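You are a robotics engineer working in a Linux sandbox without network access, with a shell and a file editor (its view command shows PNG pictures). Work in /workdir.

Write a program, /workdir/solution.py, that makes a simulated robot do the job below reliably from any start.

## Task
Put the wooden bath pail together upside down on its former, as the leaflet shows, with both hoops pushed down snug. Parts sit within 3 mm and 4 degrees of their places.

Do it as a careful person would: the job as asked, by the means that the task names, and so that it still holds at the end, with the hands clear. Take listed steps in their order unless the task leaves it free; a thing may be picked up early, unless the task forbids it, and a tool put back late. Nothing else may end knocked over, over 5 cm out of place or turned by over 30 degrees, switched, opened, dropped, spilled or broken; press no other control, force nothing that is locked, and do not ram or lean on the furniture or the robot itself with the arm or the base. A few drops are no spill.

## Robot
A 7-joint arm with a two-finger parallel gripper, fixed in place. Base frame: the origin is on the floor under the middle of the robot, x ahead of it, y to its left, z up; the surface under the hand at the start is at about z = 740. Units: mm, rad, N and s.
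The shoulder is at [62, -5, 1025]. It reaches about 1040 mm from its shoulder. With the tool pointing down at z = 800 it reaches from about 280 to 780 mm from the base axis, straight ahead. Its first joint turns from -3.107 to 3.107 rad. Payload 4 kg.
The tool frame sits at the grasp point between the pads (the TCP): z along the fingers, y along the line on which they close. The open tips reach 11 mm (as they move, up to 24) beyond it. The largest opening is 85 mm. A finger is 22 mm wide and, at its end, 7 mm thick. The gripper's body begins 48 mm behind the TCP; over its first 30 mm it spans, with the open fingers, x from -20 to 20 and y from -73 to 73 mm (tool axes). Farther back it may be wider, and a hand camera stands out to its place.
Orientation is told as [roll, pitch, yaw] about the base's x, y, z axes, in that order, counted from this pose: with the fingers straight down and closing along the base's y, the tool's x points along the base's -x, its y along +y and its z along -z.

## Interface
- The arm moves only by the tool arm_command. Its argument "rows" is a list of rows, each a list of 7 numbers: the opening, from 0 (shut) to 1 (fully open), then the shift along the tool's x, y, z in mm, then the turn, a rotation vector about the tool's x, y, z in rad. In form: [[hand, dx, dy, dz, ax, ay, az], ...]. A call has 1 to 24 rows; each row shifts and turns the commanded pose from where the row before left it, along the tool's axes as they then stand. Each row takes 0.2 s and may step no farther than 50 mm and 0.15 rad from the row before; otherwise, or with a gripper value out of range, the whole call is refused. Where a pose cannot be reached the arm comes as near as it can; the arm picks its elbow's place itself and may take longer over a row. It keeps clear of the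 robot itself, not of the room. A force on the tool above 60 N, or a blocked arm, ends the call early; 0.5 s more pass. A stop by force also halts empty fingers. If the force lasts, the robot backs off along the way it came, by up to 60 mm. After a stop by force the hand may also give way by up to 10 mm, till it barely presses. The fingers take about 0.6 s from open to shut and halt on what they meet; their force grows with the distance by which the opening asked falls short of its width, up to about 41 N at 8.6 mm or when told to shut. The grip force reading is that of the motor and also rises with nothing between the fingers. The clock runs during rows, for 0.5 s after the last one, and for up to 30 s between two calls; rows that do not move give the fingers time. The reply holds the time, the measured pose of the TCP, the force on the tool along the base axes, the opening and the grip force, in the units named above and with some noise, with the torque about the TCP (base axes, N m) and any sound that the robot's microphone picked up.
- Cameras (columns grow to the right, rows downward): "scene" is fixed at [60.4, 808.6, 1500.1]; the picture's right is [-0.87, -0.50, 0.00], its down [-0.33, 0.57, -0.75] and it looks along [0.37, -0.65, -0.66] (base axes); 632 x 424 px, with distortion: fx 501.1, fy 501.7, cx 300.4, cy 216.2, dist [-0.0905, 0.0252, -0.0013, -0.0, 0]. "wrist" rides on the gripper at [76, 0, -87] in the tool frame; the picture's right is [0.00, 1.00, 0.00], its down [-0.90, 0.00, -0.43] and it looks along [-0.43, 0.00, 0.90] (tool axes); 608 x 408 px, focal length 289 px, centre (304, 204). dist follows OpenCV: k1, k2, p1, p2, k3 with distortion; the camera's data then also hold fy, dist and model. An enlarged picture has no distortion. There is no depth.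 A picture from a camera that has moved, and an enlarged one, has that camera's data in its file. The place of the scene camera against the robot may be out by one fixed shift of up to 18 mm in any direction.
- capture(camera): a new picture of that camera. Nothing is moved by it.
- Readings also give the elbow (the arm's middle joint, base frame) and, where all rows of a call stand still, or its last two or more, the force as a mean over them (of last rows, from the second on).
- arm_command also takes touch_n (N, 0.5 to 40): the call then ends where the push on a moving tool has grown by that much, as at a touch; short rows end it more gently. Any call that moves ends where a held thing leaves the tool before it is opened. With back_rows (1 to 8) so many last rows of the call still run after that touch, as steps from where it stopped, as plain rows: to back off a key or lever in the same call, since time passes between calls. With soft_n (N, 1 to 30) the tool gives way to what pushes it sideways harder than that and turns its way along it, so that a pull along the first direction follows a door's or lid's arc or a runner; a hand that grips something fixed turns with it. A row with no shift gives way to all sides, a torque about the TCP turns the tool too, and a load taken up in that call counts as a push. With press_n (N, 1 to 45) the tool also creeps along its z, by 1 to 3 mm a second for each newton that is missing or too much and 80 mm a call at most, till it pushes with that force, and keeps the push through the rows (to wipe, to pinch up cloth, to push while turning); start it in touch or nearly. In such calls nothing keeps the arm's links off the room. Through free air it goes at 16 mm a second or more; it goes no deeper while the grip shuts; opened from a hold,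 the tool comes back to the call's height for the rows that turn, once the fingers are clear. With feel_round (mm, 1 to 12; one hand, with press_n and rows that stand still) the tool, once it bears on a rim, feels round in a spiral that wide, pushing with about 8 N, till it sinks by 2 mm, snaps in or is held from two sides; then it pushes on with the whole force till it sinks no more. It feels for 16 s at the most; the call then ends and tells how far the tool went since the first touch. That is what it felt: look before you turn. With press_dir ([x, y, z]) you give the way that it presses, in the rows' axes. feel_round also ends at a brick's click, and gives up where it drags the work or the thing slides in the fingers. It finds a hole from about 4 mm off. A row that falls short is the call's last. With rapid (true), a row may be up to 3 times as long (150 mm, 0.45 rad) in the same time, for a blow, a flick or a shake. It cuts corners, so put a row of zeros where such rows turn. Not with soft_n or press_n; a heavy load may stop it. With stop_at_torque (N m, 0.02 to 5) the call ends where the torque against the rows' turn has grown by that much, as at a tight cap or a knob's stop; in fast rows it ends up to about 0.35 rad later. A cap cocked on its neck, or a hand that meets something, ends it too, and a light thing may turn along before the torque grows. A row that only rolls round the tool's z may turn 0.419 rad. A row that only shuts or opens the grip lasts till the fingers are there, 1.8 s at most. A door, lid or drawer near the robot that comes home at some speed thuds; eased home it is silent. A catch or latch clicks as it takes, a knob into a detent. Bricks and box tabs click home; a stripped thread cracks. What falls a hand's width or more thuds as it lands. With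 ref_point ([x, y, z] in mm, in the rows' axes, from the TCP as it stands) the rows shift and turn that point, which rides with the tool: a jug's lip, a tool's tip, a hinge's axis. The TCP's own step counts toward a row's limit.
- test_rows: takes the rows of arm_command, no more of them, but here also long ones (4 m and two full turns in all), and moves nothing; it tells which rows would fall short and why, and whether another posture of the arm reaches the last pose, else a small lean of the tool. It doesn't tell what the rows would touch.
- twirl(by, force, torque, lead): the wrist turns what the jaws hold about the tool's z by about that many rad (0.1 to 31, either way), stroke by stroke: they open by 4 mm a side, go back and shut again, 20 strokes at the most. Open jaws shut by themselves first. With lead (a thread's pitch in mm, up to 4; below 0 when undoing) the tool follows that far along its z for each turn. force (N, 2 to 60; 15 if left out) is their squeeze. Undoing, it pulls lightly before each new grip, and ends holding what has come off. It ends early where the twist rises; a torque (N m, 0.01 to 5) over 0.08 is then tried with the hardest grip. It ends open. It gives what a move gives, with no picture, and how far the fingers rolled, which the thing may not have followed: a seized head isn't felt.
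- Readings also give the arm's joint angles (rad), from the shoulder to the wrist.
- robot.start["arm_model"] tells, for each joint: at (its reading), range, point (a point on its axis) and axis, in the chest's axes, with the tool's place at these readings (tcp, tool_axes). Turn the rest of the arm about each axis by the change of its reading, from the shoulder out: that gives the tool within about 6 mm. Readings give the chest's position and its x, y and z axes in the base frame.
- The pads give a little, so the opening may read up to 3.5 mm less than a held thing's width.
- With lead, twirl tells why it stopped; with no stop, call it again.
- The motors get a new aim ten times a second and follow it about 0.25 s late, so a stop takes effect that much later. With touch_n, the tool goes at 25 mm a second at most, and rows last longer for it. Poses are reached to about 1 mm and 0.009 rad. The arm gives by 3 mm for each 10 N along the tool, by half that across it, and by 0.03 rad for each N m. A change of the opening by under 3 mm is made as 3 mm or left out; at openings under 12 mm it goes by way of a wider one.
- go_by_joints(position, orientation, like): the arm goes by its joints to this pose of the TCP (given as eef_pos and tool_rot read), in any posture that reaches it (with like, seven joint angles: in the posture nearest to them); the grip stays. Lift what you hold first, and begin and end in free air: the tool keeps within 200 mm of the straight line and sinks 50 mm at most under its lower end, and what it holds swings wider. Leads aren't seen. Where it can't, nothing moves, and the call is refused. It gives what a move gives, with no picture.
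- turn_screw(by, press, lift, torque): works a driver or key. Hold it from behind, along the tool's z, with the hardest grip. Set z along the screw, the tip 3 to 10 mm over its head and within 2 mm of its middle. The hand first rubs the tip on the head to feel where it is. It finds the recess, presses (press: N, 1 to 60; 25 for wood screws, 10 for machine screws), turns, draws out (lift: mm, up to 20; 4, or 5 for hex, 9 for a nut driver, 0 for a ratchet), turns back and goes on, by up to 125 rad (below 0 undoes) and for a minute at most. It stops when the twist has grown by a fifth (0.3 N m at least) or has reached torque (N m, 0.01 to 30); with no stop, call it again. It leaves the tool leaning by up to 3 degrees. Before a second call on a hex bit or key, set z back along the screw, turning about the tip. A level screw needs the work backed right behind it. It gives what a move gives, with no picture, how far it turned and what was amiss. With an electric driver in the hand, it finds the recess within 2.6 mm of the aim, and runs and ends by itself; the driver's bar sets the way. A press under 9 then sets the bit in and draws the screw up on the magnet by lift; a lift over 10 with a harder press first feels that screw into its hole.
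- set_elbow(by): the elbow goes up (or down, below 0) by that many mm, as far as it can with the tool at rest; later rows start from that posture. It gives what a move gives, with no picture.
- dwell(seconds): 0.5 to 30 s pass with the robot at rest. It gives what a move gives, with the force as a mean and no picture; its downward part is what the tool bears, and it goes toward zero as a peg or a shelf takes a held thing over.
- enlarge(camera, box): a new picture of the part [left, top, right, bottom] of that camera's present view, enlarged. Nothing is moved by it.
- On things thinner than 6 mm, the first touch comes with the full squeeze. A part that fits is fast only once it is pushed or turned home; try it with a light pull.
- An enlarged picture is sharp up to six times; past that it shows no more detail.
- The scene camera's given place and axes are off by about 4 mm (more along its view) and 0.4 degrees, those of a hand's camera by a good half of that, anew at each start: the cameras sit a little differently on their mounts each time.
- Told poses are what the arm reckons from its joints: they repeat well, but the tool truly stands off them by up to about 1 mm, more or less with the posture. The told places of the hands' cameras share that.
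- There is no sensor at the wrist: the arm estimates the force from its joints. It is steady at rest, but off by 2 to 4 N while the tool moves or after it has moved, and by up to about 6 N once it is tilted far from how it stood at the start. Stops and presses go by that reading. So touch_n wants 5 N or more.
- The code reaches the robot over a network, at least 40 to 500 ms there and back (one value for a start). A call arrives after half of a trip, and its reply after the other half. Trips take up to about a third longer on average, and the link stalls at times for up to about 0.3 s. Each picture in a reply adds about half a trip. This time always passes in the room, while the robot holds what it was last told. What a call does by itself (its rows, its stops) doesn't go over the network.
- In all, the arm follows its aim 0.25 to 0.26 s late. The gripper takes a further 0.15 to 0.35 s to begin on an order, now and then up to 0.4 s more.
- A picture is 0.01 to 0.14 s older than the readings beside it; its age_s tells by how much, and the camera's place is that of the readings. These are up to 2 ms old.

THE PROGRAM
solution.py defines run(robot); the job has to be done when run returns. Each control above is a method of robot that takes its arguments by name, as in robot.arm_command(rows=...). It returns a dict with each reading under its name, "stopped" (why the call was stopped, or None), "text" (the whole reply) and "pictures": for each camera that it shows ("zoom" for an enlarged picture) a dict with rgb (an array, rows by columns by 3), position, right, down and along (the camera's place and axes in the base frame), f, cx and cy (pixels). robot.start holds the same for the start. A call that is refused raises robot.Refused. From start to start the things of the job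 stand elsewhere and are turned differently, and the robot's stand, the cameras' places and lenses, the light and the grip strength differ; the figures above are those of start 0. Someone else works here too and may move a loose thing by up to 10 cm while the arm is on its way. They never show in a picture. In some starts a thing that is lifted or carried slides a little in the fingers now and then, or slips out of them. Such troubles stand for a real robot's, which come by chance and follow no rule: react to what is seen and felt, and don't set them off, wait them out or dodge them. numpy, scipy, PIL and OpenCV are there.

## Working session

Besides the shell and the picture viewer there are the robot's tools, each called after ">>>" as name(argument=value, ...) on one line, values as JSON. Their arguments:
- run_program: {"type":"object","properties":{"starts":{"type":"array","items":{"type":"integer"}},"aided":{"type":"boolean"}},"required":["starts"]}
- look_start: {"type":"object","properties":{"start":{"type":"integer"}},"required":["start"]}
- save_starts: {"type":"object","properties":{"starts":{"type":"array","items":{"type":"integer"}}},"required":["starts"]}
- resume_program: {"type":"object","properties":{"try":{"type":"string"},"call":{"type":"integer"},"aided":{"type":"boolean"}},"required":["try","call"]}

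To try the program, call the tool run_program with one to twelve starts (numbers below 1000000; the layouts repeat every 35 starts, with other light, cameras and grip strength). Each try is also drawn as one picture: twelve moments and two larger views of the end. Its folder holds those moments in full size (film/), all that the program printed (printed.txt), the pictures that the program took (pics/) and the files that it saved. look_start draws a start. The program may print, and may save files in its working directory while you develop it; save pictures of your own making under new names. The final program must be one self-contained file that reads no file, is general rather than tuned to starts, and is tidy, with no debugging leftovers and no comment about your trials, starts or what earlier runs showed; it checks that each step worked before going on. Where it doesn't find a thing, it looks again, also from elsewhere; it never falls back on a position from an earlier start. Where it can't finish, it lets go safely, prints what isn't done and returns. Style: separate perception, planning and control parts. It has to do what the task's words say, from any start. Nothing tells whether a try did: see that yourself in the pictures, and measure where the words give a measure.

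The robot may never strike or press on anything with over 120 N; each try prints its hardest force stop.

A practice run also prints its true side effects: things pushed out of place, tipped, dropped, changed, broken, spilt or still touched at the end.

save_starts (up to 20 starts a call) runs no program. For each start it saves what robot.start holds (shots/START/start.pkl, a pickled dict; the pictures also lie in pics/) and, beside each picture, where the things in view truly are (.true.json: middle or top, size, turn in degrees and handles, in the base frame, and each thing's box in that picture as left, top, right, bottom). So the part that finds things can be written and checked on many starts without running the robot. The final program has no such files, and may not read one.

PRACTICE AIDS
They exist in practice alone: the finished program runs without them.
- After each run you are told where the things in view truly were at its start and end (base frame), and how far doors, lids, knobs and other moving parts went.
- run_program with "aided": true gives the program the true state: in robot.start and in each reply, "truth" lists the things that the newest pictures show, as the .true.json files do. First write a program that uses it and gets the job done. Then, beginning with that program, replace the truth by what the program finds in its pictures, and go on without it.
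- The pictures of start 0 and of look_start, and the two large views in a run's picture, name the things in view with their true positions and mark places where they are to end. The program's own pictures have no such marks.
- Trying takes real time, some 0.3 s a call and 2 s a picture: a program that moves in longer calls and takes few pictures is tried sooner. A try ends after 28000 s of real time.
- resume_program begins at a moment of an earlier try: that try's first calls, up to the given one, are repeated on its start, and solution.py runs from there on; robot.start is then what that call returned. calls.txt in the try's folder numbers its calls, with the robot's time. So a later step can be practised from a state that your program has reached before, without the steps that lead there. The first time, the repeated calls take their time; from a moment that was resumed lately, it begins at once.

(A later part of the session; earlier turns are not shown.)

```bash
cd /workdir && cat src/c_see.py src/d_find.py
```

```text
# =============================================================================================
# Perception: pictures
# =============================================================================================

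class Camera:
    """The wrist camera: where it is told to sit on the tool, and by how much it truly sits otherwise."""

    def __init__(self, picture, tool):
        self.told = tool.inv() @ self.told_pose(picture)
        self.error = Pose()
        self.focal, self.centre = picture["f"], np.array([picture["cx"], picture["cy"]])
        self.size = np.array(picture["rgb"].shape[1::-1])

    @staticmethod
    def told_pose(picture):
        return Pose.from_axes(picture["position"], picture["down"], picture["along"])

    @property
    def sight(self):
        """The line, in the tool's axes, to the middle of what the fingers leave free of the picture."""
        return self.told.R @ unit([0, -0.12, 1])

    def aimed(self, R, target, distance):
        """The tool pose with these axes that has the target on that line."""
        return Pose(target - R @ (self.told.p + distance * self.sight), R)

    def box_around(self, points, tool):
        """The part of the picture to enlarge so as to see these points."""
        local = (tool @ self.told @ self.error).local(points)
        pixels = local[:, :2] / np.maximum(local[:, 2:], 20) * self.focal + self.centre
        low, high = np.clip([pixels.min(0) - 8, pixels.max(0) + 8], 0, self.size)
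        half = self.size / 2 * np.clip(((high - low) / self.size).max(), 0.2, 1)
        middle = np.clip((low + high) / 2, half, self.size - half)
        return [int(round(edge)) for edge in (*(middle - half), *(middle + half))]


class View:
    """One picture of the wrist camera, with the place from which it was taken."""

    def __init__(self, picture, camera, opening):
        self.camera, self.told = camera, Camera.told_pose(picture)
        self.focal, self.centre = picture["f"], np.array([picture["cx"], picture["cy"]]) - 0.5
        self.colour = picture["rgb"].astype(np.float32)
        self.size = np.array(self.colour.shape[1::-1])
        self.tool = self.told @ camera.told.inv()
        self.fingers = Thing(fingers(round(opening)), self.tool)
        self.load = []          # what the fingers held, where it hides other things

    pose = property(lambda self: self.told @ self.camera.error)

    def project(self, points):
        local = self.pose.local(points)
        return local[..., :2] / np.maximum(local[..., 2:], 1) * self.focal + self.centre

    def frames(self, points, border=4):
        pixels = self.project(points)
        return ((pixels > border) & (pixels < self.size - 1 - border)).all(-1)

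    @staticmethod
    def read(image, pixels):
        return cv2.remap(image, pixels.astype(np.float32), None, cv2.INTER_LINEAR, borderMode=cv2.BORDER_REPLICATE)

    def open_part(self, things):
        """1 for the pixels that look past the fingers, their load and these things."""
        mask = np.ones(self.colour.shape[:2], np.float32)
        bodies = [self.tool.apply(list(product(*zip(box.low - 1.5, box.high + 1.5)))) for box in self.fingers.shape.solids]
        for points in bodies + [thing.pose.apply(thing.shape.skin) for thing in (*self.load, *things)]:
            cv2.fillConvexPoly(mask, cv2.convexHull(np.clip(self.project(points), -1e4, 1e4).astype(np.int32)), 0)
        mask[[0, -1]] = mask[:, [0, -1]] = 0
        return mask

    def likeness(self, material):
        """How much each pixel looks like pale wood, dark wood or copper, from 0 to 1."""
        red, green, _ = np.moveaxis(cv2.GaussianBlur(self.colour, (0, 0), 0.8) + 3, 2, 0)
        warmth = np.log(red / green)
        if material == "pale":
            likeness = np.interp(warmth, (-0.08, -0.02, 0.16, 0.26), (0, 1, 1, 0)) * np.interp(green, (125, 180), (0, 1))
        else:
            likeness = np.interp(warmth, (0.45, 0.85) if material == "copper" else (0.08, 0.22), (0, 1))
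        return likeness.astype(np.float32)

    def visible_edges(self, thing, others):
        """Which of the thing's edge points can be seen, and are not run together with another edge."""
        edges = thing.shape.edges
        points = thing.pose.apply(edges[:, 0])
        sight = unit(thing.pose.local(self.pose.p) - edges[:, 0])
        facing = np.sort(np.einsum("nij,nj->ni", edges[:, 2:], sight), 1)
        seen = self.frames(points) & (facing[:, 1] > 0.1) & (np.abs(np.sum(edges[:, 1] * sight, 1)) < 0.97)
        seen &= (facing[:, 0] < 0.03) | (facing[:, 0] > 0.12)
        for other in (self.fingers, thing, *self.load, *others):
            if seen.any():
                seen[seen] = ~other.hides(points[seen], self.pose.p)
        return seen

    def find_edges(self, points, tangents, reach):
        """Looks across each edge point for the edge in the picture, up to about reach mm away.

        Returns how far it lies, in mm; the direction in space along which that is measured;
        how clear the edge is, from 0 to 1; and the pixels per mm."""
        pose = self.pose
        local = pose.local(points)
        pixels, scale = self.project(points), self.focal / local[:, 2]
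        along = unit(self.project(points + 0.1 * tangents) - pixels)
        across = along[:, ::-1] * [1, -1]
        width = np.clip(reach * scale, 1.2, 40)[:, None]
        count = int(2 * (1.6 * width.max() + 3))
        steps = np.arange(-count, count + 1) * 0.5
        line = pixels[:, None] + across[:, None] * steps[:, None]
        profile = sum(self.read(self.colour, line + k * along[:, None]) for k in (-1.6, 0, 1.6)) / 3
        slope = 2 * np.sqrt((gaussian_filter1d(profile, 1.7, 1, order=1) ** 2).mean(2))
        before, peak, after = slope[:, :-2], slope[:, 1:-1], slope[:, 2:]
        clearness = np.where((peak >= before) & (peak > after), peak ** 2 / (peak ** 2 + 7.0 ** 2), 0)
        merit = clearness * peak ** 0.3 * np.exp(-0.5 * (steps[1:-1] / width) ** 2)
        best = np.arange(len(points)), merit.argmax(1)
        bend = np.minimum(before[best] - 2 * peak[best] + after[best], -1e-6)
        offset = steps[1:-1][best[1]] + 0.25 * np.clip((before[best] - after[best]) / bend, -2, 2)
        way = np.column_stack([across, -np.sum(across * local[:, :2], 1) / local[:, 2]]) @ pose.R.T
        return offset / scale, way, clearness[best], scale


# =============================================================================================
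# Perception: fitting known shapes to the edges in pictures
# =============================================================================================

FREE = (30, 30, 30, 0.5, 0.5, 0.5)          # how far a guess may be off: mm along and rad about three axes
FREE_ROUND = (30, 30, 30, 0.3, 0.3, 1e-5)
LEVEL_ROUND = (30, 30, 10, 1e-5, 1e-5, 1e-5)
ON_TOP = (30, 30, 0.05, 1e-5, 1e-5, 0.5)
ON_TOP_ROUND = (30, 30, 0.05, 1e-5, 1e-5, 1e-5)
FAR, NEAR = (7, 5, 3.5, 2.5, 1.5, 1, 0.7), (2.5, 1.5, 1, 0.7)       # mm within which edges are sought, turn by turn


def fit(guess, views, slack=FREE, reaches=FAR, others=(), axes=np.eye(3), calibrate=False):
    """The thing moved to where its edges meet those in the views. slack is counted along the axes
    (columns); others may hide parts of it. With calibrate, the camera's error is fitted as well."""
    thing, camera = guess.at(guess.pose), views[0].camera
    edges = guess.shape.edges
    frame = np.kron(np.eye(2), axes)
    stiffness = np.zeros((12, 12))
    stiffness[:6, :6] = frame / np.square(slack) @ frame.T
    stiffness[6:, 6:] = np.diag(1 / np.square([2.5, 2.5, 3.5, 0.004, 0.004, 0.004]) if calibrate else np.full(6, 1e14))
    for turn, reach in enumerate(reaches):
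        if turn in (0, len(reaches) // 2):
            seen = [view.visible_edges(thing, others) for view in views]
        rows = []
        for view, shown in zip(views, seen):
            if shown.any():
                points = thing.pose.apply(edges[shown, 0])
                offset, way, clearness, scale = view.find_edges(points, edges[shown, 1] @ thing.pose.R.T, reach)
                eye = view.pose
                rows.append(np.column_stack([way, np.cross(points - thing.pose.p, way), -way @ eye.R,
                                             -np.cross(points - eye.p, way) @ eye.R, offset, clearness, scale]))
        if sum(map(len, rows)) < 12:
            return Thing(guess.shape, guess.pose, 0.0)
        rows = np.vstack(rows)
        J, (offset, clearness, scale) = rows[:, :12], rows[:, 12:].T
        moved = np.r_[thing.pose.p - guess.pose.p, rotvec(thing.pose.R @ guess.pose.R.T),
                      calibrate * camera.error.p, calibrate * rotvec(camera.error.R)]
        noise, step = np.hypot(0.3, 0.35 / scale), np.zeros(12)
        for spread in (0.8 * reach, 0.5 * reach, 0.3 * reach, 0.3 * reach):
            weight = 0.15 * clearness / noise ** 2 / (1 + ((offset - J @ step) / np.maximum(noise, spread)) ** 2) ** 1.5
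            step = np.linalg.solve((J.T * weight) @ J + stiffness, (J.T * weight) @ offset - stiffness @ moved)
        thing.pose = thing.pose.turned(step[3:6]).shifted(step[:3])
        if calibrate:
            camera.error = camera.error @ Pose(step[6:9], rot(step[9:]))
    thing.support = float(np.mean(clearness * np.exp(-0.5 * ((offset - J @ step) / (1.4 * noise)) ** 2)))
    return thing


def best_of(things):
    return max(things, key=lambda thing: thing.support)


def polish(thing, views, slack=FREE, others=(), tries=6):
    """Shakes a fit out of wrong pairings of edges by fitting again from places close by."""
    chance = np.random.default_rng(0)
    for _ in range(tries):
        shift, turn = np.split(chance.normal(size=6) * np.minimum(slack, [1.6] * 3 + [0.025] * 3), 2)
        thing = best_of([thing, fit(thing.at(thing.pose.turned(turn).shifted(shift)), views, slack, NEAR, others)])
    return thing


# =============================================================================================
# Perception: finding things
# =============================================================================================

# The support from which a fit is believed.
SURE_STAVE, SURE_ROUND, SURE_FORMER, SURE_BOARD, SURE_HELD = 0.42, 0.45, 0.3, 0.2, 0.3


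class Search:
    """Slides outlines of things over a part of the table, where views show a material outside known things."""

    def __init__(self, views, material, middle, half, step, known=()):
        self.step, self.levels = step, {}
        self.ticks = [m + step * np.arange(-int(h / step), int(h / step) + 1)
                      for m, h in zip(middle, np.broadcast_to(half, 2))]
        masks = [view.open_part(known) for view in views]
        self.images = [(view, np.dstack([view.likeness(material) * mask, mask])) for view, mask in zip(views, masks)]

    def level(self, z, margin):
        """The material's likeness at this height, as the mean of the views."""
        z = 3 * round(z / 3)
        if (z, margin) not in self.levels:
            x, y = (t[0] + self.step * np.arange(-margin, len(t) + margin) for t in self.ticks)
            grid = np.stack(np.meshgrid(x, y, [z], indexing="ij"), -1)[:, :, 0]
            total = sum(view.read(image, view.project(grid)) for view, image in self.images)
            self.levels[z, margin] = total[..., 0] / (total[..., 1] + 0.25)
        return self.levels[z, margin]

    def run(self, shape, poses, count, apart, inset=3.5, outset=3.5):
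        """Guesses of where the shape stands in one of the poses, shifted level; the likeliest first."""
        margin = int((np.linalg.norm(np.abs(shape.bounds).max(0)) + outset) / self.step) + 1
        size = [len(t) for t in self.ticks]
        best, which = np.full(size, -1.0, np.float32), np.zeros(size, int)
        for index, pose in enumerate(poses):
            upward = shape.edges[:, 2:] @ pose.R[2] > 0.45
            outline = np.flatnonzero(upward.sum(1) == 1)
            outline = outline[::len(outline) // (30 if len(poses) > 200 else 120) + 1]
            outward = np.where(upward[outline, :1], shape.edges[outline, 3], shape.edges[outline, 2])
            score = np.zeros(size, np.float32)
            for offset, tally in ((-inset, np.add), (outset, np.subtract)):
                for x, y, z in pose.apply(shape.edges[outline, 0] + offset * outward):
                    i, j = margin + round(x / self.step), margin + round(y / self.step)
                    tally(score, self.level(z, margin)[i:i + size[0], j:j + size[1]], out=score)
            score /= len(outline)
            which[score > best] = index
            np.maximum(best, score, out=best)
        guesses = []
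        while len(guesses) < count and best.max() > 0.05:
            i, j = np.unravel_index(best.argmax(), size)
            x, y = self.ticks[0][i], self.ticks[1][j]
            guesses.append(Thing(shape, poses[which[i, j]].shifted([x, y, 0]), float(best[i, j])))
            best[np.hypot(self.ticks[0][:, None] - x, self.ticks[1] - y) < apart] = -1
        return guesses


def resting(shape, R, z):
    """The pose over the origin in which the shape, turned by R, rests at height z."""
    return Pose(Z * (z - (shape.skin @ R[2]).min()), R)


def overlap(one, other):
    """How deep the one thing would stick in the other."""
    return -other.distance(one.pose.apply(np.vstack([one.shape.skin, one.shape.core])), 1.0).min()


def fits_in(thing, others):
    """Whether the thing sticks neither in the table nor in another thing."""
    return (thing.pose.apply(thing.shape.skin)[:, 2].min() > TABLE_Z - 3
            and all(overlap(thing, other) < 2.9 for other in others))


def find_former(views, middle, half):
    guesses = Search(views, "dark", middle, half, 3).run(FORMER, [resting(FORMER, np.eye(3), TABLE_Z)], 4, 30, 6, 6)
    return best_of([fit(guess, views, ON_TOP_ROUND) for guess in guesses] + [Thing(FORMER, Pose())])


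def find_board(shape, views, middle, half, others):
    """The rack or the hoop board."""
    poses = [resting(shape, rot(Z * yaw), TABLE_Z) for yaw in deg(np.arange(0, 180, 2.5))]
    search = Search(views, "dark", middle, half, 5, others)
    guesses = search.run(Shape("board", shape.solids[:1], step=14), poses, 4, 20, 7, 7)
    return best_of([fit(Thing(shape, guess.pose.turned(Z * quarter)), views, ON_TOP, FAR, others)
                    for guess in guesses for quarter in deg([0, 90, 180, 270])] + [Thing(shape, Pose())])


def fit_round(guess, views, others):
    """The bottom or a hoop, fitted from a rough guess. A hoop counts only if the other one fits worse."""
    thing = fit(fit(guess, views, ON_TOP_ROUND, FAR, others), views, FREE_ROUND, FAR[2:], others)
    if guess.shape not in HOOP_SEATS:
        return polish(thing, views, FREE_ROUND, others, 2)
    thing = polish(thing, views, FREE_ROUND, others, 10)
    rival = next(shape for shape in HOOP_SEATS if shape is not guess.shape)
    around = [other for other in others if other.shape is not rival]
    instead = fit(Thing(rival, thing.pose), views, (30, 30, 1, 0.02, 0.02, 1e-5), FAR, around)
    if instead.support > thing.support + 0.05 or not fits_in(thing, [other for other in others if other.shape is FORMER]):
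        thing.support = 0.0
    return thing


def find_round(shape, views, middle, half, others):
    """The bottom or a hoop: lying level on something, or else cocked on the former or leaning on the table."""
    hoop = shape in HOOP_SEATS
    search = Search(views, "copper" if hoop else "pale", middle, half, 2 if hoop else 3)
    floor, axes = TABLE_Z + BOARD / 2, heading(deg(np.arange(0, 360, 20)))
    top = TABLE_Z + FORMER_FOOT + (100 if hoop else FORMER_TOP)
    rest = TABLE_Z + (FORMER_FOOT + HOOP_SEATS[shape] if hoop else BOARD + PEDESTAL_HEIGHT)
    level = [Pose(Z * z) for z in (floor, rest, top)]
    aslant = ([Pose(Z * (top - 84 * np.sin(tilt)), rot(axis * tilt)) for tilt in deg([8, 15, 23]) for axis in axes]
              + [resting(shape, rot(axis * tilt), floor) for tilt in deg([8, 18, 30, 42, 55]) for axis in axes])
    found = Thing(shape, Pose())
    for poses in (level, aslant):
        for guess in search.run(shape, poses, 4, 8, *((1.2, 9) if hoop else (5, 5))):
            found = best_of([found, fit_round(guess, views, others)])
        if found.support > SURE_ROUND:
            break
    return found


def find_on_pail(shape, views, former):
    """A hoop round the staves, from the line where copper gives way to wood in views from the side."""
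    around, z = heading(deg(np.arange(0, 360, 10))), np.arange(-20, 160, 0.25)
    wall = former.pose.p + around[:, None] * (PAIL_RADIUS - SLOPE * z)[:, None] + z[:, None] * Z
    copper, weight = np.zeros((2, *wall.shape[:2]))
    for view in views:
        facing = np.clip(np.sum(unit(view.pose.p - wall) * around[:, None], -1) - 0.25, 0, 1)
        facing *= view.read(view.open_part(()), view.project(wall))
        copper += facing * view.read(view.likeness("copper"), view.project(wall))
        weight += facing
    edge = -15 * gaussian_filter1d(copper, 6, 1, order=1)
    height = shape.bounds[1][2]
    tops = HOOP_SEATS[shape] + height + np.arange(-12, 38, 0.25)
    tilts = np.array(list(product(np.arange(-0.24, 0.241, 0.008), repeat=2)))
    lines = tops[:, None, None] - PAIL_RADIUS * tilts @ around[:, :2].T
    scores = edge[np.arange(len(around)), np.searchsorted(z, lines)].sum(2)
    top, tilt = np.unravel_index(scores.argmax(), scores.shape)
    pose = Pose.from_axes(former.pose.p + (tops[top] - height) * Z, Y, (*tilts[tilt], 1))
    return Thing(shape, pose, scores.max() / (weight[:, np.searchsorted(z, tops[top])].sum() + 0.5))


def stave_flips(stave):
    """The stave as it is, turned end for end, turned over, and both; each with the same upper outline."""
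    turns = (0 * X, np.pi * OUT_OF_STAVE, np.pi * ALONG_STAVE, np.pi * Y)
    flips = [stave.pose @ Pose().turned(turn, [0.2, 0, 0]) for turn in turns]
    return [stave.at(pose) for pose in flips]


def guess_staves(views, middle, half, count, others):
    """Rough poses of staves, standing, leaning or lying, that are not among the others."""
    search = Search(views, "pale", middle, half, 2.5, [thing for thing in others if thing.shape in (STAVE, BOTTOM)])

    def poses(leans, lifts, turn=360):
        return [resting(STAVE, rot(Z * yaw) @ rot(Y * deg(lean)), TABLE_Z + BOARD + lift)
                for lean in leans for lift in lifts for yaw in deg(np.arange(0, turn, 6))]

    more = min(count, 4) + 2
    upright = (search.run(STAVE, poses([0], [0, 12]), count + 2, 20)
               + search.run(STAVE, poses([-30, -20, -10, 15, 25, 35], [0]), more, 20))
    lying = (search.run(STAVE, poses([95], [-6, 0, 6, 12], 180), more, 14)
             + search.run(STAVE, poses([48, 60, 72, 84], [0, 8]), more, 14))
    return upright + [flip for guess in lying for flip in stave_flips(guess)]


def sift_staves(guesses, views, count, others):
    """Up to count staves that the views bear out, fitted from the guesses."""
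    fits, found = [fit(guess, views, FREE, FAR, others) for guess in guesses], []
    while len(found) < count:
        around = (*found, *others)
        fits = [stave for stave in fits if fits_in(stave, around)]
        if not fits:
            break
        stave = best_of(fits)
        fits.remove(stave)
        stave = best_of([fit(flip, views, FREE, FAR[1:], around) for flip in stave_flips(stave)])
        stave = polish(stave, views, FREE, around, 3)
        if stave.support < SURE_STAVE:
            break
        if fits_in(stave, around):
            found.append(stave)
            fits = [fit(other, views, FREE, NEAR, (stave, *around)) if 15 < other.pose.gap(stave.pose)[0] < 110 else other
                    for other in fits]
    return found


def find_staves(views, middle, half, count, others, guesses=()):
    """Up to count staves; each one that is found makes the search for the rest easier."""
    found = sift_staves(guesses, views, count, others)
    while len(found) < count:
        around, missing = (*found, *others), count - len(found)
        more = sift_staves(guess_staves(views, middle, half, missing, around), views, missing, around)
        if not more:
            break
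        found += more
    return found


def find_again(stave, views, others):
    """The stave as new views show it, or None. It is believed to have moved only if that fits clearly better."""
    firm = fit(stave, views, (1, 1, 0.5, 0.01, 0.01, 0.02), NEAR, others)
    free = polish(fit(stave, views, FREE, FAR[2:], others), views, FREE, others, 2)
    if stave.pose.z[2] < 0.9:
        free = best_of([free] + [fit(flip, views, FREE, FAR[1:], others) for flip in stave_flips(free)])
    if free.support > max(firm.support + 0.06, SURE_STAVE) and fits_in(free, others):
        return free
    return firm if firm.support > 0.85 * SURE_STAVE else None


def find_in_hand(held, view, others):
    """The held thing as the view shows it; it may have slid or turned between the pads."""
    guess = Thing(HELD_STAVE if held.shape is STAVE else held.shape, held.pose)
    axes, pads = view.tool.R, view.tool.apply(17 * Z)
    firm = fit(guess, [view], (0.4, 0.3, 0.4, 0.006, 0.006, 0.006), NEAR, others, axes)
    widest = 100 if held.shape is BOTTOM else 32
    slid = [fit(guess.at(held.pose.turned(view.tool.y * turn, pads).shifted(view.tool.z * out)),
                [view], (4, 0.6, 4, 0.03, 0.06, 0.02), FAR[2:], others, axes)
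            for turn, out in product(deg(np.arange(-widest, widest + 1, 4)), (0, 4))]

    def merit(seen):
        slide = np.linalg.norm(seen.pose.apply(held.pose.local(pads)) - pads)
        return seen.support - 0.5 * min(seen.pose.gap(held.pose)[1], 0.25) - 0.012 * slide - 0.04 * (seen is not firm)

    seen = max([firm, *slid], key=merit)
    return Thing(held.shape, seen.pose, seen.support)


class World:
    """Where everything is believed to be."""

    def __init__(self):
        self.things = []
        self.phase = -np.pi / 2     # the bearing of the first stave's place from the former's middle

    def all(self, *shapes):
        return [thing for thing in self.things if thing.shape in shapes]

    def one(self, shape):
        return next(iter(self.all(shape)), None)

    def but(self, *things):
        return [thing for thing in self.things if thing not in things]

    def put(self, thing, instead=None):
        """Notes the thing, in place of what was known of it."""
        self.things = self.but(instead if thing.shape is STAVE else self.one(thing.shape)) + [thing]
        return thing

    def forget(self, *things):
        self.things = self.but(*things)

    def obstacles(self, *but):
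        return self.but(*but) + self.bounds()

    def bounds(self):
        """What hems in the room for the job."""
        return [COLUMN] + [Thing(BACKGROUND, former.pose) for former in self.all(FORMER)]

    def off_centre(self, thing):
        return (thing.pose.p - self.one(FORMER).pose.p) * [1, 1, 0]

    def radius(self, thing):
        return np.linalg.norm(self.off_centre(thing))

    def height(self, thing):
        return thing.pose.p[2] - self.one(FORMER).pose.p[2]

    def on_former(self, radius, angle, height):
        return Pose(self.one(FORMER).pose.p + radius * heading(angle) + height * Z, rot(Z * angle))

    def shift_former(self, shift):
        """Notes that the former, with all that is on it, stands elsewhere."""
        for thing in [thing for thing in self.things if self.radius(thing) < 90]:
            thing.pose = thing.pose.shifted(shift)

    def hooped(self):
        """Whether there is a hoop on the pail, in any way."""
        return any(self.radius(hoop) < 60 and self.height(hoop) > 0 for hoop in self.all(*HOOP_SEATS))

    def round_staves(self, hoop):
        """Whether the hoop's lower edge has gone past the staves' ends all round."""
        return self.radius(hoop) < 8 and self.height(hoop) + PAIL_RADIUS * angle_between(hoop.pose.z, Z) < 95

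    def in_groove(self):
        """The staves that stand properly in the groove, with their bearings counted in places from the first."""
        places = {}
        for stave in self.all(STAVE):
            angle = bearing(self.off_centre(stave))
            distance, turn = stave.pose.gap(self.on_former(STAVE_RADIUS + 0.4, angle, 50))
            if distance < 3 and turn < deg(6):
                places[stave] = (angle - self.phase) / PITCH
        return places

    def align(self):
        """Turns the places to where the staves in the groove stand."""
        places = np.array(list(self.in_groove().values()))
        self.phase += np.angle(np.exp(2j * np.pi * places).sum()) / STAVES

    def seated(self):
        """The staves that stand at their places, by the numbers of those."""
        return {round(place) % STAVES: stave for stave, place in self.in_groove().items() if abs(place - round(place)) < 0.1}

    def loose(self):
        seated = self.seated().values()
        return [stave for stave in self.all(STAVE) if stave not in seated]

    def next_place(self):
        """The place of the next stave; in a gap it lies midway between the neighbours."""
        seated = self.seated()
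        number = min(set(range(STAVES)) - set(seated))
        beside = [seated.get((number + side) % STAVES) for side in (-1, 1)]
        angle = bearing(sum(unit(self.off_centre(stave)) for stave in beside)) if all(beside) else self.phase + number * PITCH
        return self.on_former(STAVE_RADIUS, angle, 50)
```

```bash
cd /workdir && cat src/e_kin.py src/f_plan.py
```

```text
# =============================================================================================
# Planning: the arm
# =============================================================================================

class Kinematics:
    """The arm's chain from the robot's own model; all methods take many postures at once."""

    def __init__(self, start):
        model = start["arm_model"]
        chest = Pose(start["chest position"], np.array(start["chest axes"]).T)
        self.at = np.array(model["at"])
        self.low, self.high = np.array(model["range"]).T
        self.points = chest.apply(model["point"])
        self.axes = unit(np.array(model["axis"]) @ chest.R.T)
        self.tool = chest @ Pose(model["tcp"], rot(rotvec(np.array(model["tool_axes"]).T)))
        self.cross = np.array([np.cross(np.eye(3), a) for a in self.axes])
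        tip, turn, points, _ = self.forward(np.zeros((1, 7)))
        self.upright = turn[0]
        self.shoulder = np.array([*points[0, 0, :2], points[0, 1, 2]])
        self.upper_arm, self.forearm = np.diff(points[0, [1, 3, 5], 2])
        self.hand = tip[0, 2] - points[0, 5, 2]

    def forward(self, q):
        """Tool positions and axes, and each joint's point and axis."""
        turn = np.tile(np.eye(3), (len(q), 1, 1))
        shift = np.zeros((len(q), 3))
        points, axes = np.empty((2, len(q), 7, 3))
        for j in range(7):
            points[:, j] = turn @ self.points[j] + shift
            axes[:, j] = turn @ self.axes[j]
            a = (q[:, j] - self.at[j])[:, None, None]
            K = self.cross[j]
            turn = turn @ (np.eye(3) + np.sin(a) * K + (1 - np.cos(a)) * (K @ K))
            shift = points[:, j] - turn @ self.points[j]
        return turn @ self.tool.p + shift, turn @ self.tool.R, points, axes

    def drawn_in(self, tool):
        """The pose, shifted level towards the robot as far as the arm's length asks."""
        wrist = tool.p - self.hand * tool.z - self.shoulder
        most = np.sqrt(max((0.99 * (self.upper_arm + self.forearm)) ** 2 - wrist[2] ** 2, 0))
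        return tool.shifted(unit(wrist * [1, 1, 0]) * min(most - np.hypot(*wrist[:2]), 0))

    def raised(self, tool, body, floor):
        """The pose, raised till the body is above the floor."""
        lift = floor - tool.apply(body)[:, 2].min()
        return self.drawn_in(tool.shifted(Z * lift)) if lift > 0 else tool

    def seeds(self, p, R):
        """Elbow-up postures close to the poses, with the wrist's first joint near its middle."""
        wrist = p - self.hand * R[:, :, 2] - self.shoulder
        a, b = self.upper_arm, self.forearm
        reach = np.clip(np.linalg.norm(wrist, axis=1), abs(a - b) + 1, a + b - 1)
        q = np.zeros((len(p), 7))
        q[:, 0] = bearing(wrist)
        q[:, 3] = np.arccos((reach ** 2 - a ** 2 - b ** 2) / (2 * a * b))
        q[:, 1] = (np.arctan2(np.hypot(wrist[:, 0], wrist[:, 1]), wrist[:, 2])
                   - np.arctan2(b * np.sin(q[:, 3]), a + b * np.cos(q[:, 3])))
        arm = Rotation.from_euler("ZY", np.column_stack([q[:, 0], q[:, 1] + q[:, 3]])).as_matrix()
        M = arm.transpose(0, 2, 1) @ R @ self.upright.T
        sign = np.where(M[:, 0, 2] < -1.5 * np.abs(M[:, 1, 2]), -1.0, 1.0)
        q[:, 4] = -np.arctan2(sign * M[:, 1, 2], sign * M[:, 0, 2])
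        q[:, 5] = sign * np.arccos(np.clip(M[:, 2, 2], -1, 1))
        q[:, 6] = -np.arctan2(sign * M[:, 2, 1], -sign * M[:, 2, 0])
        return q

    def solve(self, p, R, q, rounds=8):
        """Postures near q that reach the poses, and whether they do so with room to spare."""
        room = np.array([0.2, 0.15, 0.2, 0.16, 0.2, 0.06, 0.15])
        ease = np.array([1, 1, 0.4, 1, 1, 1, 1])[:, None]
        q = np.clip(q, self.low + room, self.high - room)
        for _ in range(rounds):
            tip, turn, points, axes = self.forward(q)
            error = np.hstack([(p - tip) / 300, rotvec(R @ turn.transpose(0, 2, 1))])
            J = np.concatenate([np.cross(axes, tip[:, None] - points) / 300, axes], 2)
            normal = J.transpose(0, 2, 1) @ (ease * J) + 3e-4 * np.eye(6)
            step = (ease * J @ np.linalg.solve(normal, error[:, :, None]))[:, :, 0]
            step /= np.maximum(1, np.abs(step).max(1, keepdims=True) / 0.4)
            q = np.clip(q + step, self.low + room, self.high - room)
        return q, np.linalg.norm(error, axis=1) < 0.003

    def follow(self, paths):
        """Postures along each of many equally long lists of poses, and which lists can be followed."""
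        good = np.ones(len(paths), bool)
        track = []
        for poses in zip(*paths):
            p, R = np.array([a.p for a in poses]), np.array([a.R for a in poses])
            q, reached = self.solve(p, R, track[-1] if track else self.seeds(p, R))
            good &= reached
            track.append(q)
        return np.stack(track, 1), good

    def swing(self, start, end, joints, end_joints, body, floor):
        """Poses from start to end as the joints turn evenly, raised to keep the body above the floor."""
        share = np.linspace(0, 1, 41)
        p, R, _, _ = self.forward(joints + share[:, None] * (end_joints - joints))
        first, last = (Pose(p[k], R[k]).inv() @ pose for k, pose in ((0, start), (-1, end)))
        poses = [Pose(*model) @ first.towards(last, s) for *model, s in zip(p, R, share)]
        lowest = np.array([pose.apply(body)[:, 2].min() for pose in poses])
        level = np.minimum(floor, np.minimum(lowest[0] + 1000 * share, lowest[-1] + 1000 * (1 - share)))
        return [self.raised(pose, body, height) for pose, height in zip(poses, level - 1e-6)]


def turning_time(joints, others):
    """About how long the arm takes from one posture to the others."""
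    return (np.abs(others - joints) * [2.6, 2.6, 1.5, 2.2, 1.4, 1.8, 1.4]).max(-1)


# =============================================================================================
# Planning: the grips and ways that there are for each part
# =============================================================================================

CRUISE = TABLE_Z + 145          # nothing that travels hangs lower than this


@dataclass(eq=False)
class Way:
    """Poses of the tool from free air to a goal, and the posture at the first of them."""
    poses: list
    cost: float = 0.0
    joints: np.ndarray = None

    goal = property(lambda self: self.poses[-1])


@dataclass(eq=False)
class Grip:
    """A way to a thing, the jaws' opening on it and when they hold, and the thing's pose in the tool then."""
    way: Way
    opening: float
    width: float
    held: Pose
    leeway: float = 2.0
    closing: tuple = (0,)       # the openings asked for, one after another
    sink: float = 0.0           # how far the fingertips are pressed on the board


def clearance(body, poses, things):
    """The least distance of a body's points, at any of the poses, from the things and the table."""
    points = np.vstack([pose.apply(body) for pose in poses])
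    middle, reach = (points.min(0) + points.max(0)) / 2, np.linalg.norm(np.ptp(points, axis=0)) / 2
    near = [thing for thing in things if thing.distance(middle[None], reach + 25)[0] < reach + 25]
    return min([points[:, 2].min() - TABLE_Z] + [thing.distance(points).min() for thing in near])


def between(poses, step=12.0):
    """The poses, with more of them in the gaps."""
    return [poses[0]] + [a.towards(b, share) for a, b in zip(poses, poses[1:])
                         for share in np.linspace(0, 1, int(a.gap(b)[0] / step) + 2)[1:]]


def viewpoints(camera, target, distance, leans):
    """Poses of the empty hand from which the camera looks at the target, at these leans off the vertical."""
    eye = Pose.from_axes(0 * Z, camera.told.y, camera.sight).R
    sides = heading(deg(np.arange(0, 360, 30)))
    sights = [np.sin(lean) * side - np.cos(lean) * Z for lean in leans for side in (sides if lean else sides[:1])]
    tools = [camera.aimed(Pose.from_axes(target, down, sight).R @ eye.T, target, distance)
             for sight in sights for down in sides]
    return [tool for tool in tools if tool.z[2] < -0.8 and tool.p[2] > CRUISE]


# The bottom is taken by its rim where that overhangs, and slid to the former's middle afterwards.

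def bottom_grips(bottom):
    middle, grips = bottom.pose.apply(5 * Z), []
    for way_in, side in product(heading(deg(np.arange(0, 360, 10))), (1, -1)):
        level = Pose.from_axes(middle - 77 * way_in, side * Z, way_in)
        tool = level.turned(np.cross(Z, way_in) * deg(9), bottom.pose.p + PEDESTAL_RADIUS * way_in)
        before = tool.shifted(-40 * way_in)
        way = Way([before.shifted(95 * Z), before, tool])
        grips.append(Grip(way, 52, 10, level.inv() @ bottom.pose, 5, (38, 24, 14, 0)))
    return grips


def bottom_ways(world, held):
    """Ways to lay the held bottom on the former, short of its middle by what the lower finger needs."""
    hand, ways = held.inv(), []
    short = max(100 - np.linalg.norm(hand.p[:2]), 0)
    for angle in deg(np.arange(0, 360, 10)):
        turn = Pose(R=rot(Z * (angle - bearing(hand.p))))
        tool = Pose(world.on_former(short, angle, FORMER_TOP + 0.5).p) @ turn @ hand
        ways.append(Way([tool.shifted(55 * Z), tool.shifted(12 * Z), tool]))
    return ways


def centring_ways(world, bottom):
    """Ways on which the two fingertips, 40 mm apart, push the bottom to the former's middle."""
    stop = np.sqrt(BOTTOM_RADIUS ** 2 - 20 ** 2) + PAD_HALF_WIDTH - 0.1
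    ways = []
    for aside, side in product(deg([0, -12, 12, -25, 25, -50, 50]), (1, -1)):
        place = world.on_former(stop, bearing(world.off_centre(bottom)) + aside, FORMER_TOP + 2 + tip_reach(40))
        tool = Pose.from_axes(place.p, side * place.y, -Z)
        before = tool.shifted(place.x * (world.radius(bottom) + 9))
        ways.append(Way([before.shifted(50 * Z), before, tool], 10 * abs(aside)))
    return ways


# A stave goes on the former held by its faces at the narrow end. One that lies is first
# taken by its edges and stood against a rail of the rack.

def face_grips(stave):
    grips = []
    holds = [(0, 0, 10), (0, 0, 6.5), (0, 12, 10), (0, -12, 10), (18, -3, 7), (-18, 3, 7), (18, 8, 7), (-18, -8, 7),
             (35, 10, 4.5), (-35, -10, 4.5)]
    for (swing, across, depth), side in product(holds, (1, -1)):
        bend = rot(Z * across / 77)
        tip = bend @ [76.25 + SLOPE * depth, 0, 50 - depth] - STAVE_RADIUS * X
        down = bend @ rot(OUT_OF_STAVE * deg(-swing)) @ -ALONG_STAVE
        hold = Pose.from_axes(tip - down * tip_reach(10), side * bend @ OUT_OF_STAVE, down)
        tool = stave.pose @ hold
        for opening, cost in ((30, 0), (20, 1.5)):
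            way = Way([tool.shifted(-62 * tool.z), tool.shifted(-22 * tool.z), tool],
                      cost + abs(swing) / 12 + abs(across) / 6 + (10 - depth) / 2)
            grips.append(Grip(way, opening, 9.3, hold.inv()))
    return grips


def edge_grips(stave, floor, leans, spots=(6, 18, -6, 30, -18, 40, -30, -40)):
    """Grips across the stave at these spots along it, as deep as the floor allows, leaning towards its narrow end."""
    stave = stave.at(stave.pose.shifted(-Z * min(clearance(STAVE.skin, [stave.pose], floor), 0)))
    shares = np.linspace(0, 1, 101)
    ridges = [stave.pose.apply(STAVE_WALL.place(np.column_stack([np.ones(101), np.full(101, side), shares])))
              for side in (0, 1)]
    up, along = stave.pose.R @ OUT_OF_STAVE, stave.pose.R @ ALONG_STAVE
    level = unit(np.cross(along, Z))
    rolls = (0,) if abs(stave.pose.y[2]) < 0.04 else (0, 0.5, 1)
    depths, grips = np.arange(-6, 10.1, 0.2), []
    for lean, spot, roll in product(leans, spots, rolls):
        across = unit((1 - roll) * stave.pose.y + roll * level * np.sign(level @ stave.pose.y))
        ends = [ridge[50 + spot] for ridge in ridges]
        width = abs((ends[1] - ends[0]) @ across)
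        down = -np.cos(deg(lean)) * np.sign(up[2]) * up - np.sin(deg(lean)) * along
        tool = Pose.from_axes(np.mean(ends, 0), across, down - across * (down @ across))
        tips = tool.apply(list(product((-11, 0, 11), np.outer((-1, 1), width / 2 + np.array([0, 6, 12])).ravel(), [0])))
        sunk = tips + depths[:, None, None] * tool.z
        gaps = np.min([sunk[..., 2] - TABLE_Z] + [board.distance(sunk) for board in floor], (0, 2))
        tool = tool.shifted(tool.z * (depths[np.argmax(np.r_[gaps[1:], 0] < 0.2)] - tip_reach(width)))
        bite = min(np.minimum(tip_reach(width) - z, PAD_HALF_WIDTH - np.abs(x)).max()
                   for x, _, z in (tool.local(ridge).T for ridge in ridges))
        cost = abs(lean - leans[0]) / 20 + abs(spot - 4) / 14 + 0.3 * roll + max(5 - bite, 0)
        for tool, (play, more) in product((tool, tool.turned(np.pi * tool.z)), ((11, 0), (6, 1))):
            if bite > 1.8 and tool.z[2] < -0.5:
                way = Way([tool.shifted(-70 * tool.z), tool.shifted(-25 * tool.z), tool], cost + more)
                grips.append(Grip(way, round(width + play), width, tool.inv() @ stave.pose, 0.9, (width - 4.5,), 0.8))
    return grips


def seating_way(world, held, tuck):
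    """Down outside the next place, in between the neighbours, and into the groove with the foot tucked in a little."""
    place = world.next_place()
    place = place.turned(place.y * tuck / 100, place.apply(50 * Z))
    poses = [place.shifted(out * place.x + up * Z) @ held.inv() for out, up in ((9, 128), (9, 30), (8, 9), (0.5, 8), (0.6, 0))]
    lift = max(1.2 - clearance(hand_points(15), poses[-1:], world.all(BOTTOM)), 0.8)
    return Way(poses[:-1] + [poses[-1].shifted(lift * Z)], lift)


def standing_ways(rack, held):
    """Ways that stand the held stave on the rack with its hollow side against a tall rail."""
    ways = []
    for rail, side, x in product(TALL_RAILS, (1, -1), np.arange(-126, 127, 21)):
        place = rack.pose @ Pose((x, rail + side * 9.7, 50.8), rot(Z * side * np.pi / 2))
        place = place.turned(place.y * deg(2), place.apply(-20 * Z))
        steps = [(5, 90), (5, 40), (3, 15), (0, 14), (0, 0)]
        ways.append(Way([place.shifted(out * place.x + up * Z) @ held.inv() for out, up in steps], abs(x) / 100))
    return ways


def lowering_way(tool, cost=0.0):
    return Way([tool.shifted(70 * Z), tool.shifted(20 * Z), tool], cost)


def burden(stave, others):
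    """How much it would disturb other staves to lift this one."""
    lifted = [stave.pose.shifted(Z * lift) for lift in (5, 12, 25, 50)]
    covered = [other for other in others if clearance(STAVE.skin, lifted, [other]) < -1]
    leaning = [other for other in others if other.shape is STAVE and overlap(stave, other) > -0.99
               and deg(6) < angle_between(other.pose.z, Z) and other.pose.z[2] < stave.pose.z[2] and stave.pose.z[2] > 0.5]
    return 30 * len(covered) + 15 * len(leaning)


def dragging_ways(world, stave, kin):
    """Ways down on the stave's face and along, that drag it to where there is more room and the arm reaches it."""
    others, boards = world.obstacles(stave), world.all(RACK, TRAY)
    loose = [thing for thing in others if thing.shape is not TRAY]
    face = stave.pose.apply((6.2 if (stave.pose.R @ OUT_OF_STAVE)[2] > 0 else -2, 0, 0))
    sides = stave.pose.apply(list(product([0], (-34, 34), (-10, 20)))) * [1, 1, 0] + (TABLE_Z + 24) * Z
    out, ways = unit((face - kin.shoulder) * [1, 1, 0]), []
    for slide in [length * way for length in (35, 60) for way in heading(deg(np.arange(0, 360, 30)))]:
        if clearance(STAVE.core, between([stave.pose, stave.pose.shifted(slide)]), others) < 0.5:
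            continue
        room = min(thing.distance(sides + slide, 14).min() for thing in loose)
        edge = min(board.distance((face + slide)[None] * [1, 1, 0] + TABLE_Z * Z, 90)[0] for board in boards)
        far = np.linalg.norm((face + slide - kin.shoulder)[:2]) - 0.92 * (kin.upper_arm + kin.forearm)
        cost = burden(stave, others) + np.linalg.norm(slide) / 60 - room / 4 + edge / 15 + max(far, 0) / 12
        for lean, side in product((0, 12, 24), (1, -1)):
            tool = Pose.from_axes(face, side * np.cross(Z, out), np.tan(deg(lean)) * out - Z)
            tool = tool.shifted(tool.x * np.sign(tool.x @ out) * PAD_HALF_WIDTH * (lean > 0) - tool.z * tip_reach(12))
            ways.append(Way([tool.shifted(60 * Z), tool.shifted(8 * Z), tool, tool.shifted(slide)], cost + lean / 24))
    return ways


# A hoop is taken by its wall, let go round the staves' ends and pushed down with a corner of the shut fingers.

def hoop_grips(hoop):
    wall, grips = hoop.shape.solids[0], []
    for angle, slant, swing, side in product(deg(np.arange(0, 360, 15)), (5, 0, -5), (0, 10, -10, 20, -20), (1, -1)):
        out = heading(angle)
        tip = out * (wall.outer[0] + wall.inner[0]) / 2 + Z * (2.5 + 11 * abs(np.sin(deg(swing))))
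        down = rot(out * deg(swing)) @ (out * SLOPE - Z)
        hold = Pose.from_axes(tip - down * tip_reach(3), side * out, down)
        tool = hoop.pose @ hold.turned(np.cross(Z, out) * deg(5 - slant), tip + 5 * Z)
        for opening, cost in ((22, 0), (14, 1.5)):
            way = Way([tool.shifted(-85 * tool.z), tool.shifted(-26 * tool.z), tool],
                      cost + (5 - slant) / 4 + abs(swing) / 8)
            grips.append(Grip(way, opening, 3.5, hold.inv(), 1.2))
    return grips


def hoop_ways(world, held):
    """Ways that bring the held hoop level round the staves' ends, with the fingertips just above them."""
    tips = held.local([(x, y, tip_reach(14)) for x in (-11, 11) for y in (-14, 14)])
    tools = [world.on_former(0, angle, 100 + 1.3 - tips[:, 2].min()) @ held.inv() for angle in deg(np.arange(0, 360, 10))]
    return [Way([tool.shifted(45 * Z), tool.shifted(12 * Z), tool]) for tool in tools]


def pushing_ways(world, hoop, angle, height):
    """Ways along the staves that push the hoop's upper edge down to this height, at about this bearing."""
    ways = []
    for aside, lean, side in product(deg([0, -15, 15, -30, 30, -45, 45]), (13, 18), (1, -1)):
        corner = world.on_former(PAIL_RADIUS + 1.2 - SLOPE * height, angle + aside, height)
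        out, up = corner.x, corner.R @ ALONG_STAVE
        rise = max(hoop.pose.apply(hoop.shape.bounds[1][2] * Z + PAIL_RADIUS * hoop.pose.R.T @ out)[2] - corner.p[2], 0)
        tool = Pose.from_axes(corner.p, side * corner.y, -Z - out * np.tan(deg(lean)))
        tool = tool.shifted(tool.x * np.sign(tool.x @ out) * PAD_HALF_WIDTH - tool.z * tip_reach(0))
        steps = [(130 - height, 8), (rise + 14, 5), (rise + 5, 0), (0, 0)]
        ways.append(Way([tool.shifted(along * up + off * out) for along, off in steps], 4 * abs(aside) + (lean - 13) / 5))
    return ways


# =============================================================================================
# Planning: choosing among them
# =============================================================================================

class Planner:
    """Chooses ways that the arm can follow from its posture() and that keep clear of the things."""

    def __init__(self, kin, world, posture):
        self.kin, self.world, self.posture = kin, world, posture
        self.mishaps = []       # the goals of ways that went wrong; their like is tried last

    def mishaps_at(self, point, within):
        return [pose for pose in self.mishaps if np.linalg.norm(pose.p - point) < within]

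    def reachable(self, ways):
        """Those of the ways that the arm can follow, also from well above, the cheapest first."""
        if not ways:
            return []
        kin = self.kin
        for way in ways:
            way.poses[0] = kin.drawn_in(way.poses[0])
        track, good = kin.follow([[kin.raised(way.poses[0], -70 * Z[None], CRUISE + 110), *way.poses] for way in ways])
        for way, postures in zip(ways, track):
            way.joints = postures[1]
            strain = np.maximum(np.abs(postures[:, 4]).max() - 1.3, 0) + 3 * np.maximum(0.5 - postures[:, 3].min(), 0)
            repeats = sum(way.goal.gap(pose)[1] < deg(7) for pose in self.mishaps_at(way.goal.p, 20))
            way.cost += 0.1 * turning_time(self.posture(), way.joints) + strain + 2 * repeats
        return sorted([way for way, ok in zip(ways, good) if ok], key=lambda way: way.cost)

    def first_free(self, ways, body, things, leeway):
        """The best of the ways along which the body keeps clear of the things, or None."""
        return next((way for way in self.reachable(ways) if clearance(body, [way.goal], things) > leeway
                     and clearance(body, between(way.poses), things) > leeway), None)

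    def free_grips(self, grips, things):
        """Yields the grips that the arm reaches and the hand has room for, the best first."""
        by_way = {grip.way: grip for grip in grips}
        for way in self.reachable(list(by_way)):
            grip = by_way[way]
            hand = hand_points(grip.opening)
            if clearance(hand, [way.goal], things) > grip.leeway:
                if clearance(hand, between([self.kin.raised(way.poses[0], hand, CRUISE), *way.poses]), things) > grip.leeway:
                    yield grip

    def looks(self, tools, camera, body, count, steep):
        """Ways to some of the tool poses, whose sights are well spread and about steep off the vertical."""
        if not tools:
            return []
        track, good = self.kin.follow([[tool] for tool in tools])
        sights, upright = np.array([tool.R @ camera.sight for tool in tools]), np.array([-tool.z[2] for tool in tools])
        joints, chosen, spread = self.posture(), [], np.full(len(tools), 1.5 * steep)
        while len(chosen) < count and good.any():
            merit = (12 * spread - 8 * np.maximum(angle_between(sights, -Z) - steep, 0) + 4 * upright
                     - 0.6 * turning_time(joints, track[:, 0]))
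            best = np.argmax(np.where(good, merit, -np.inf))
            good[best] = False
            if clearance(body, [tools[best]], self.world.obstacles()) > 12 and not self.mishaps_at(tools[best].p, 20):
                joints, spread = track[best, 0], np.minimum(spread, angle_between(sights, sights[best]))
                chosen.append(Way([tools[best]], joints=joints))
        return chosen

    def seating(self, held, opening, others):
        """The way that puts the held stave at its place, or None. After a mishap the foot is tucked in otherwise."""
        world = self.world
        way = seating_way(world, held, (1.2, 2.4, 0)[len(self.mishaps_at(world.next_place().apply(60 * Z), 25)) % 3])
        seated = world.seated().values()
        strays = [thing for thing in others if thing.shape not in (FORMER, BOTTOM) and thing not in seated]
        if opening > MAX_OPENING / 2 or way.cost > 6 or clearance(held.apply(STAVE.skin), between(way.poses), strays) < 0:
            return None
        return self.first_free([way], hand_points(15), others, 0.5)

    def standing(self, held, opening, others):
        """The way that stands the held stave in the rack, or None."""
        ways = self.reachable(standing_ways(self.world.one(RACK), held))
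        return next((way for way in ways if self.has_room(way, held, opening, others, 5)), None)

    def laying(self, held, opening, others):
        """The way that lays the held stave on a board, turned so that it can be stood up from there, or None."""
        lying = resting(STAVE, rot(Y * deg(95 if held.x[2] > 0 else -85)), TABLE_Z + BOARD + 0.3)
        hold, hand = held.inv(), hand_points(round(opening - 10))
        lying = lying.shifted(Z * max(TABLE_Z + BOARD + 0.5 - (lying @ hold).apply(hand)[:, 2].min(), 0))
        if lying.p[2] > TABLE_Z + 30:
            return None
        again = edge_grips(Thing(STAVE, lying.shifted(-BOARD * Z)), [], (24,), (6,))[0].way
        loose = [thing for thing in others if thing.shape not in (RACK, TRAY)]
        spots = [board.pose.apply((x, y, 10)) for board in self.world.all(RACK, TRAY)
                 for x in np.arange(-90, 91, 30) for y in np.arange(-105, 106, 30)]
        ways = self.reachable([lowering_way(Pose(spot * [1, 1, 0], rot(Z * yaw)) @ lying @ hold,
                                            np.linalg.norm(spot - self.world.one(RACK).pose.p) / 100)
                               for spot in spots if min(thing.distance(spot[None], 60)[0] for thing in loose) > 42
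                               for yaw in deg(np.arange(0, 360, 30))])
        before = {Way([way.goal @ held @ lying.inv() @ pose.shifted(BOARD * Z) for pose in again.poses], way.cost): way
                  for way in ways}
        return next((before[later] for later in self.reachable(list(before))
                     if self.has_room(before[later], held, opening, others, 0.4)
                     and clearance(hand_points(MAX_OPENING), [later.goal.shifted(4 * Z)], others) > 3), None)

    def has_room(self, way, held, opening, others, leeway):
        """Whether the stave can be set down on this way, and the opened hand can back off."""
        hand, stave, raised = hand_points(opening), held.apply(STAVE.skin), self.kin.raised
        back = way.goal.shifted(-45 * way.goal.z)
        boards = self.world.all(RACK, TRAY)
        return (clearance(stave, [way.goal], boards) > -0.5
                and clearance(stave, between([way.goal, way.poses[0], raised(way.poses[0], stave, CRUISE)]),
                              [thing for thing in others if thing not in boards]) > 5
                and clearance(hand, [way.goal], others) > leeway
                and clearance(hand, between([way.poses[0], way.goal, back, raised(back, hand, CRUISE)], 25), others) > leeway)

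    def setting_down(self, held, opening):
        """The way that brings the held stave nearest to its place, or None."""
        ways = (plan(held, opening, self.world.obstacles()) for plan in (self.seating, self.standing, self.laying))
        return next(filter(None, ways), None)

    def next_stave(self):
        """Which stave to move next, and the grip for it or else the way to drag it; or None."""
        world = self.world
        floor = world.all(RACK, TRAY, BOTTOM)
        means = [(0, face_grips, self.seating),
                 (8, lambda stave: edge_grips(stave, floor, (24, 36, 17, 50, 66, 0)), self.standing),
                 (10, face_grips, self.standing),
                 (12, lambda stave: edge_grips(stave, floor, (0, -10, -20, 24, -32, -45)), self.laying)]
        troubles = {stave: len(self.mishaps_at(stave.pose.p, 75)) for stave in world.loose()}
        ranks = {stave: burden(stave, world.but(stave)) + world.radius(stave) / 300 - stave.pose.z[2] + count
                 for stave, count in troubles.items()}
        options = sorted(product(ranks, means), key=lambda option: ranks[option[0]] + option[1][0])
        for stave, (_, grips, plan) in options:
            others = world.obstacles(stave)
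            for grip in islice(self.free_grips(grips(stave), others), 24):
                if plan(grip.held, grip.opening, others):
                    return stave, grip
        drags = {way: stave for stave in ranks for way in dragging_ways(world, stave, self.kin)}
        return next(((drags[way], way) for way in self.reachable(list(drags))
                     if clearance(hand_points(12), between(way.poses), world.obstacles(drags[way])) > 2), None)
```

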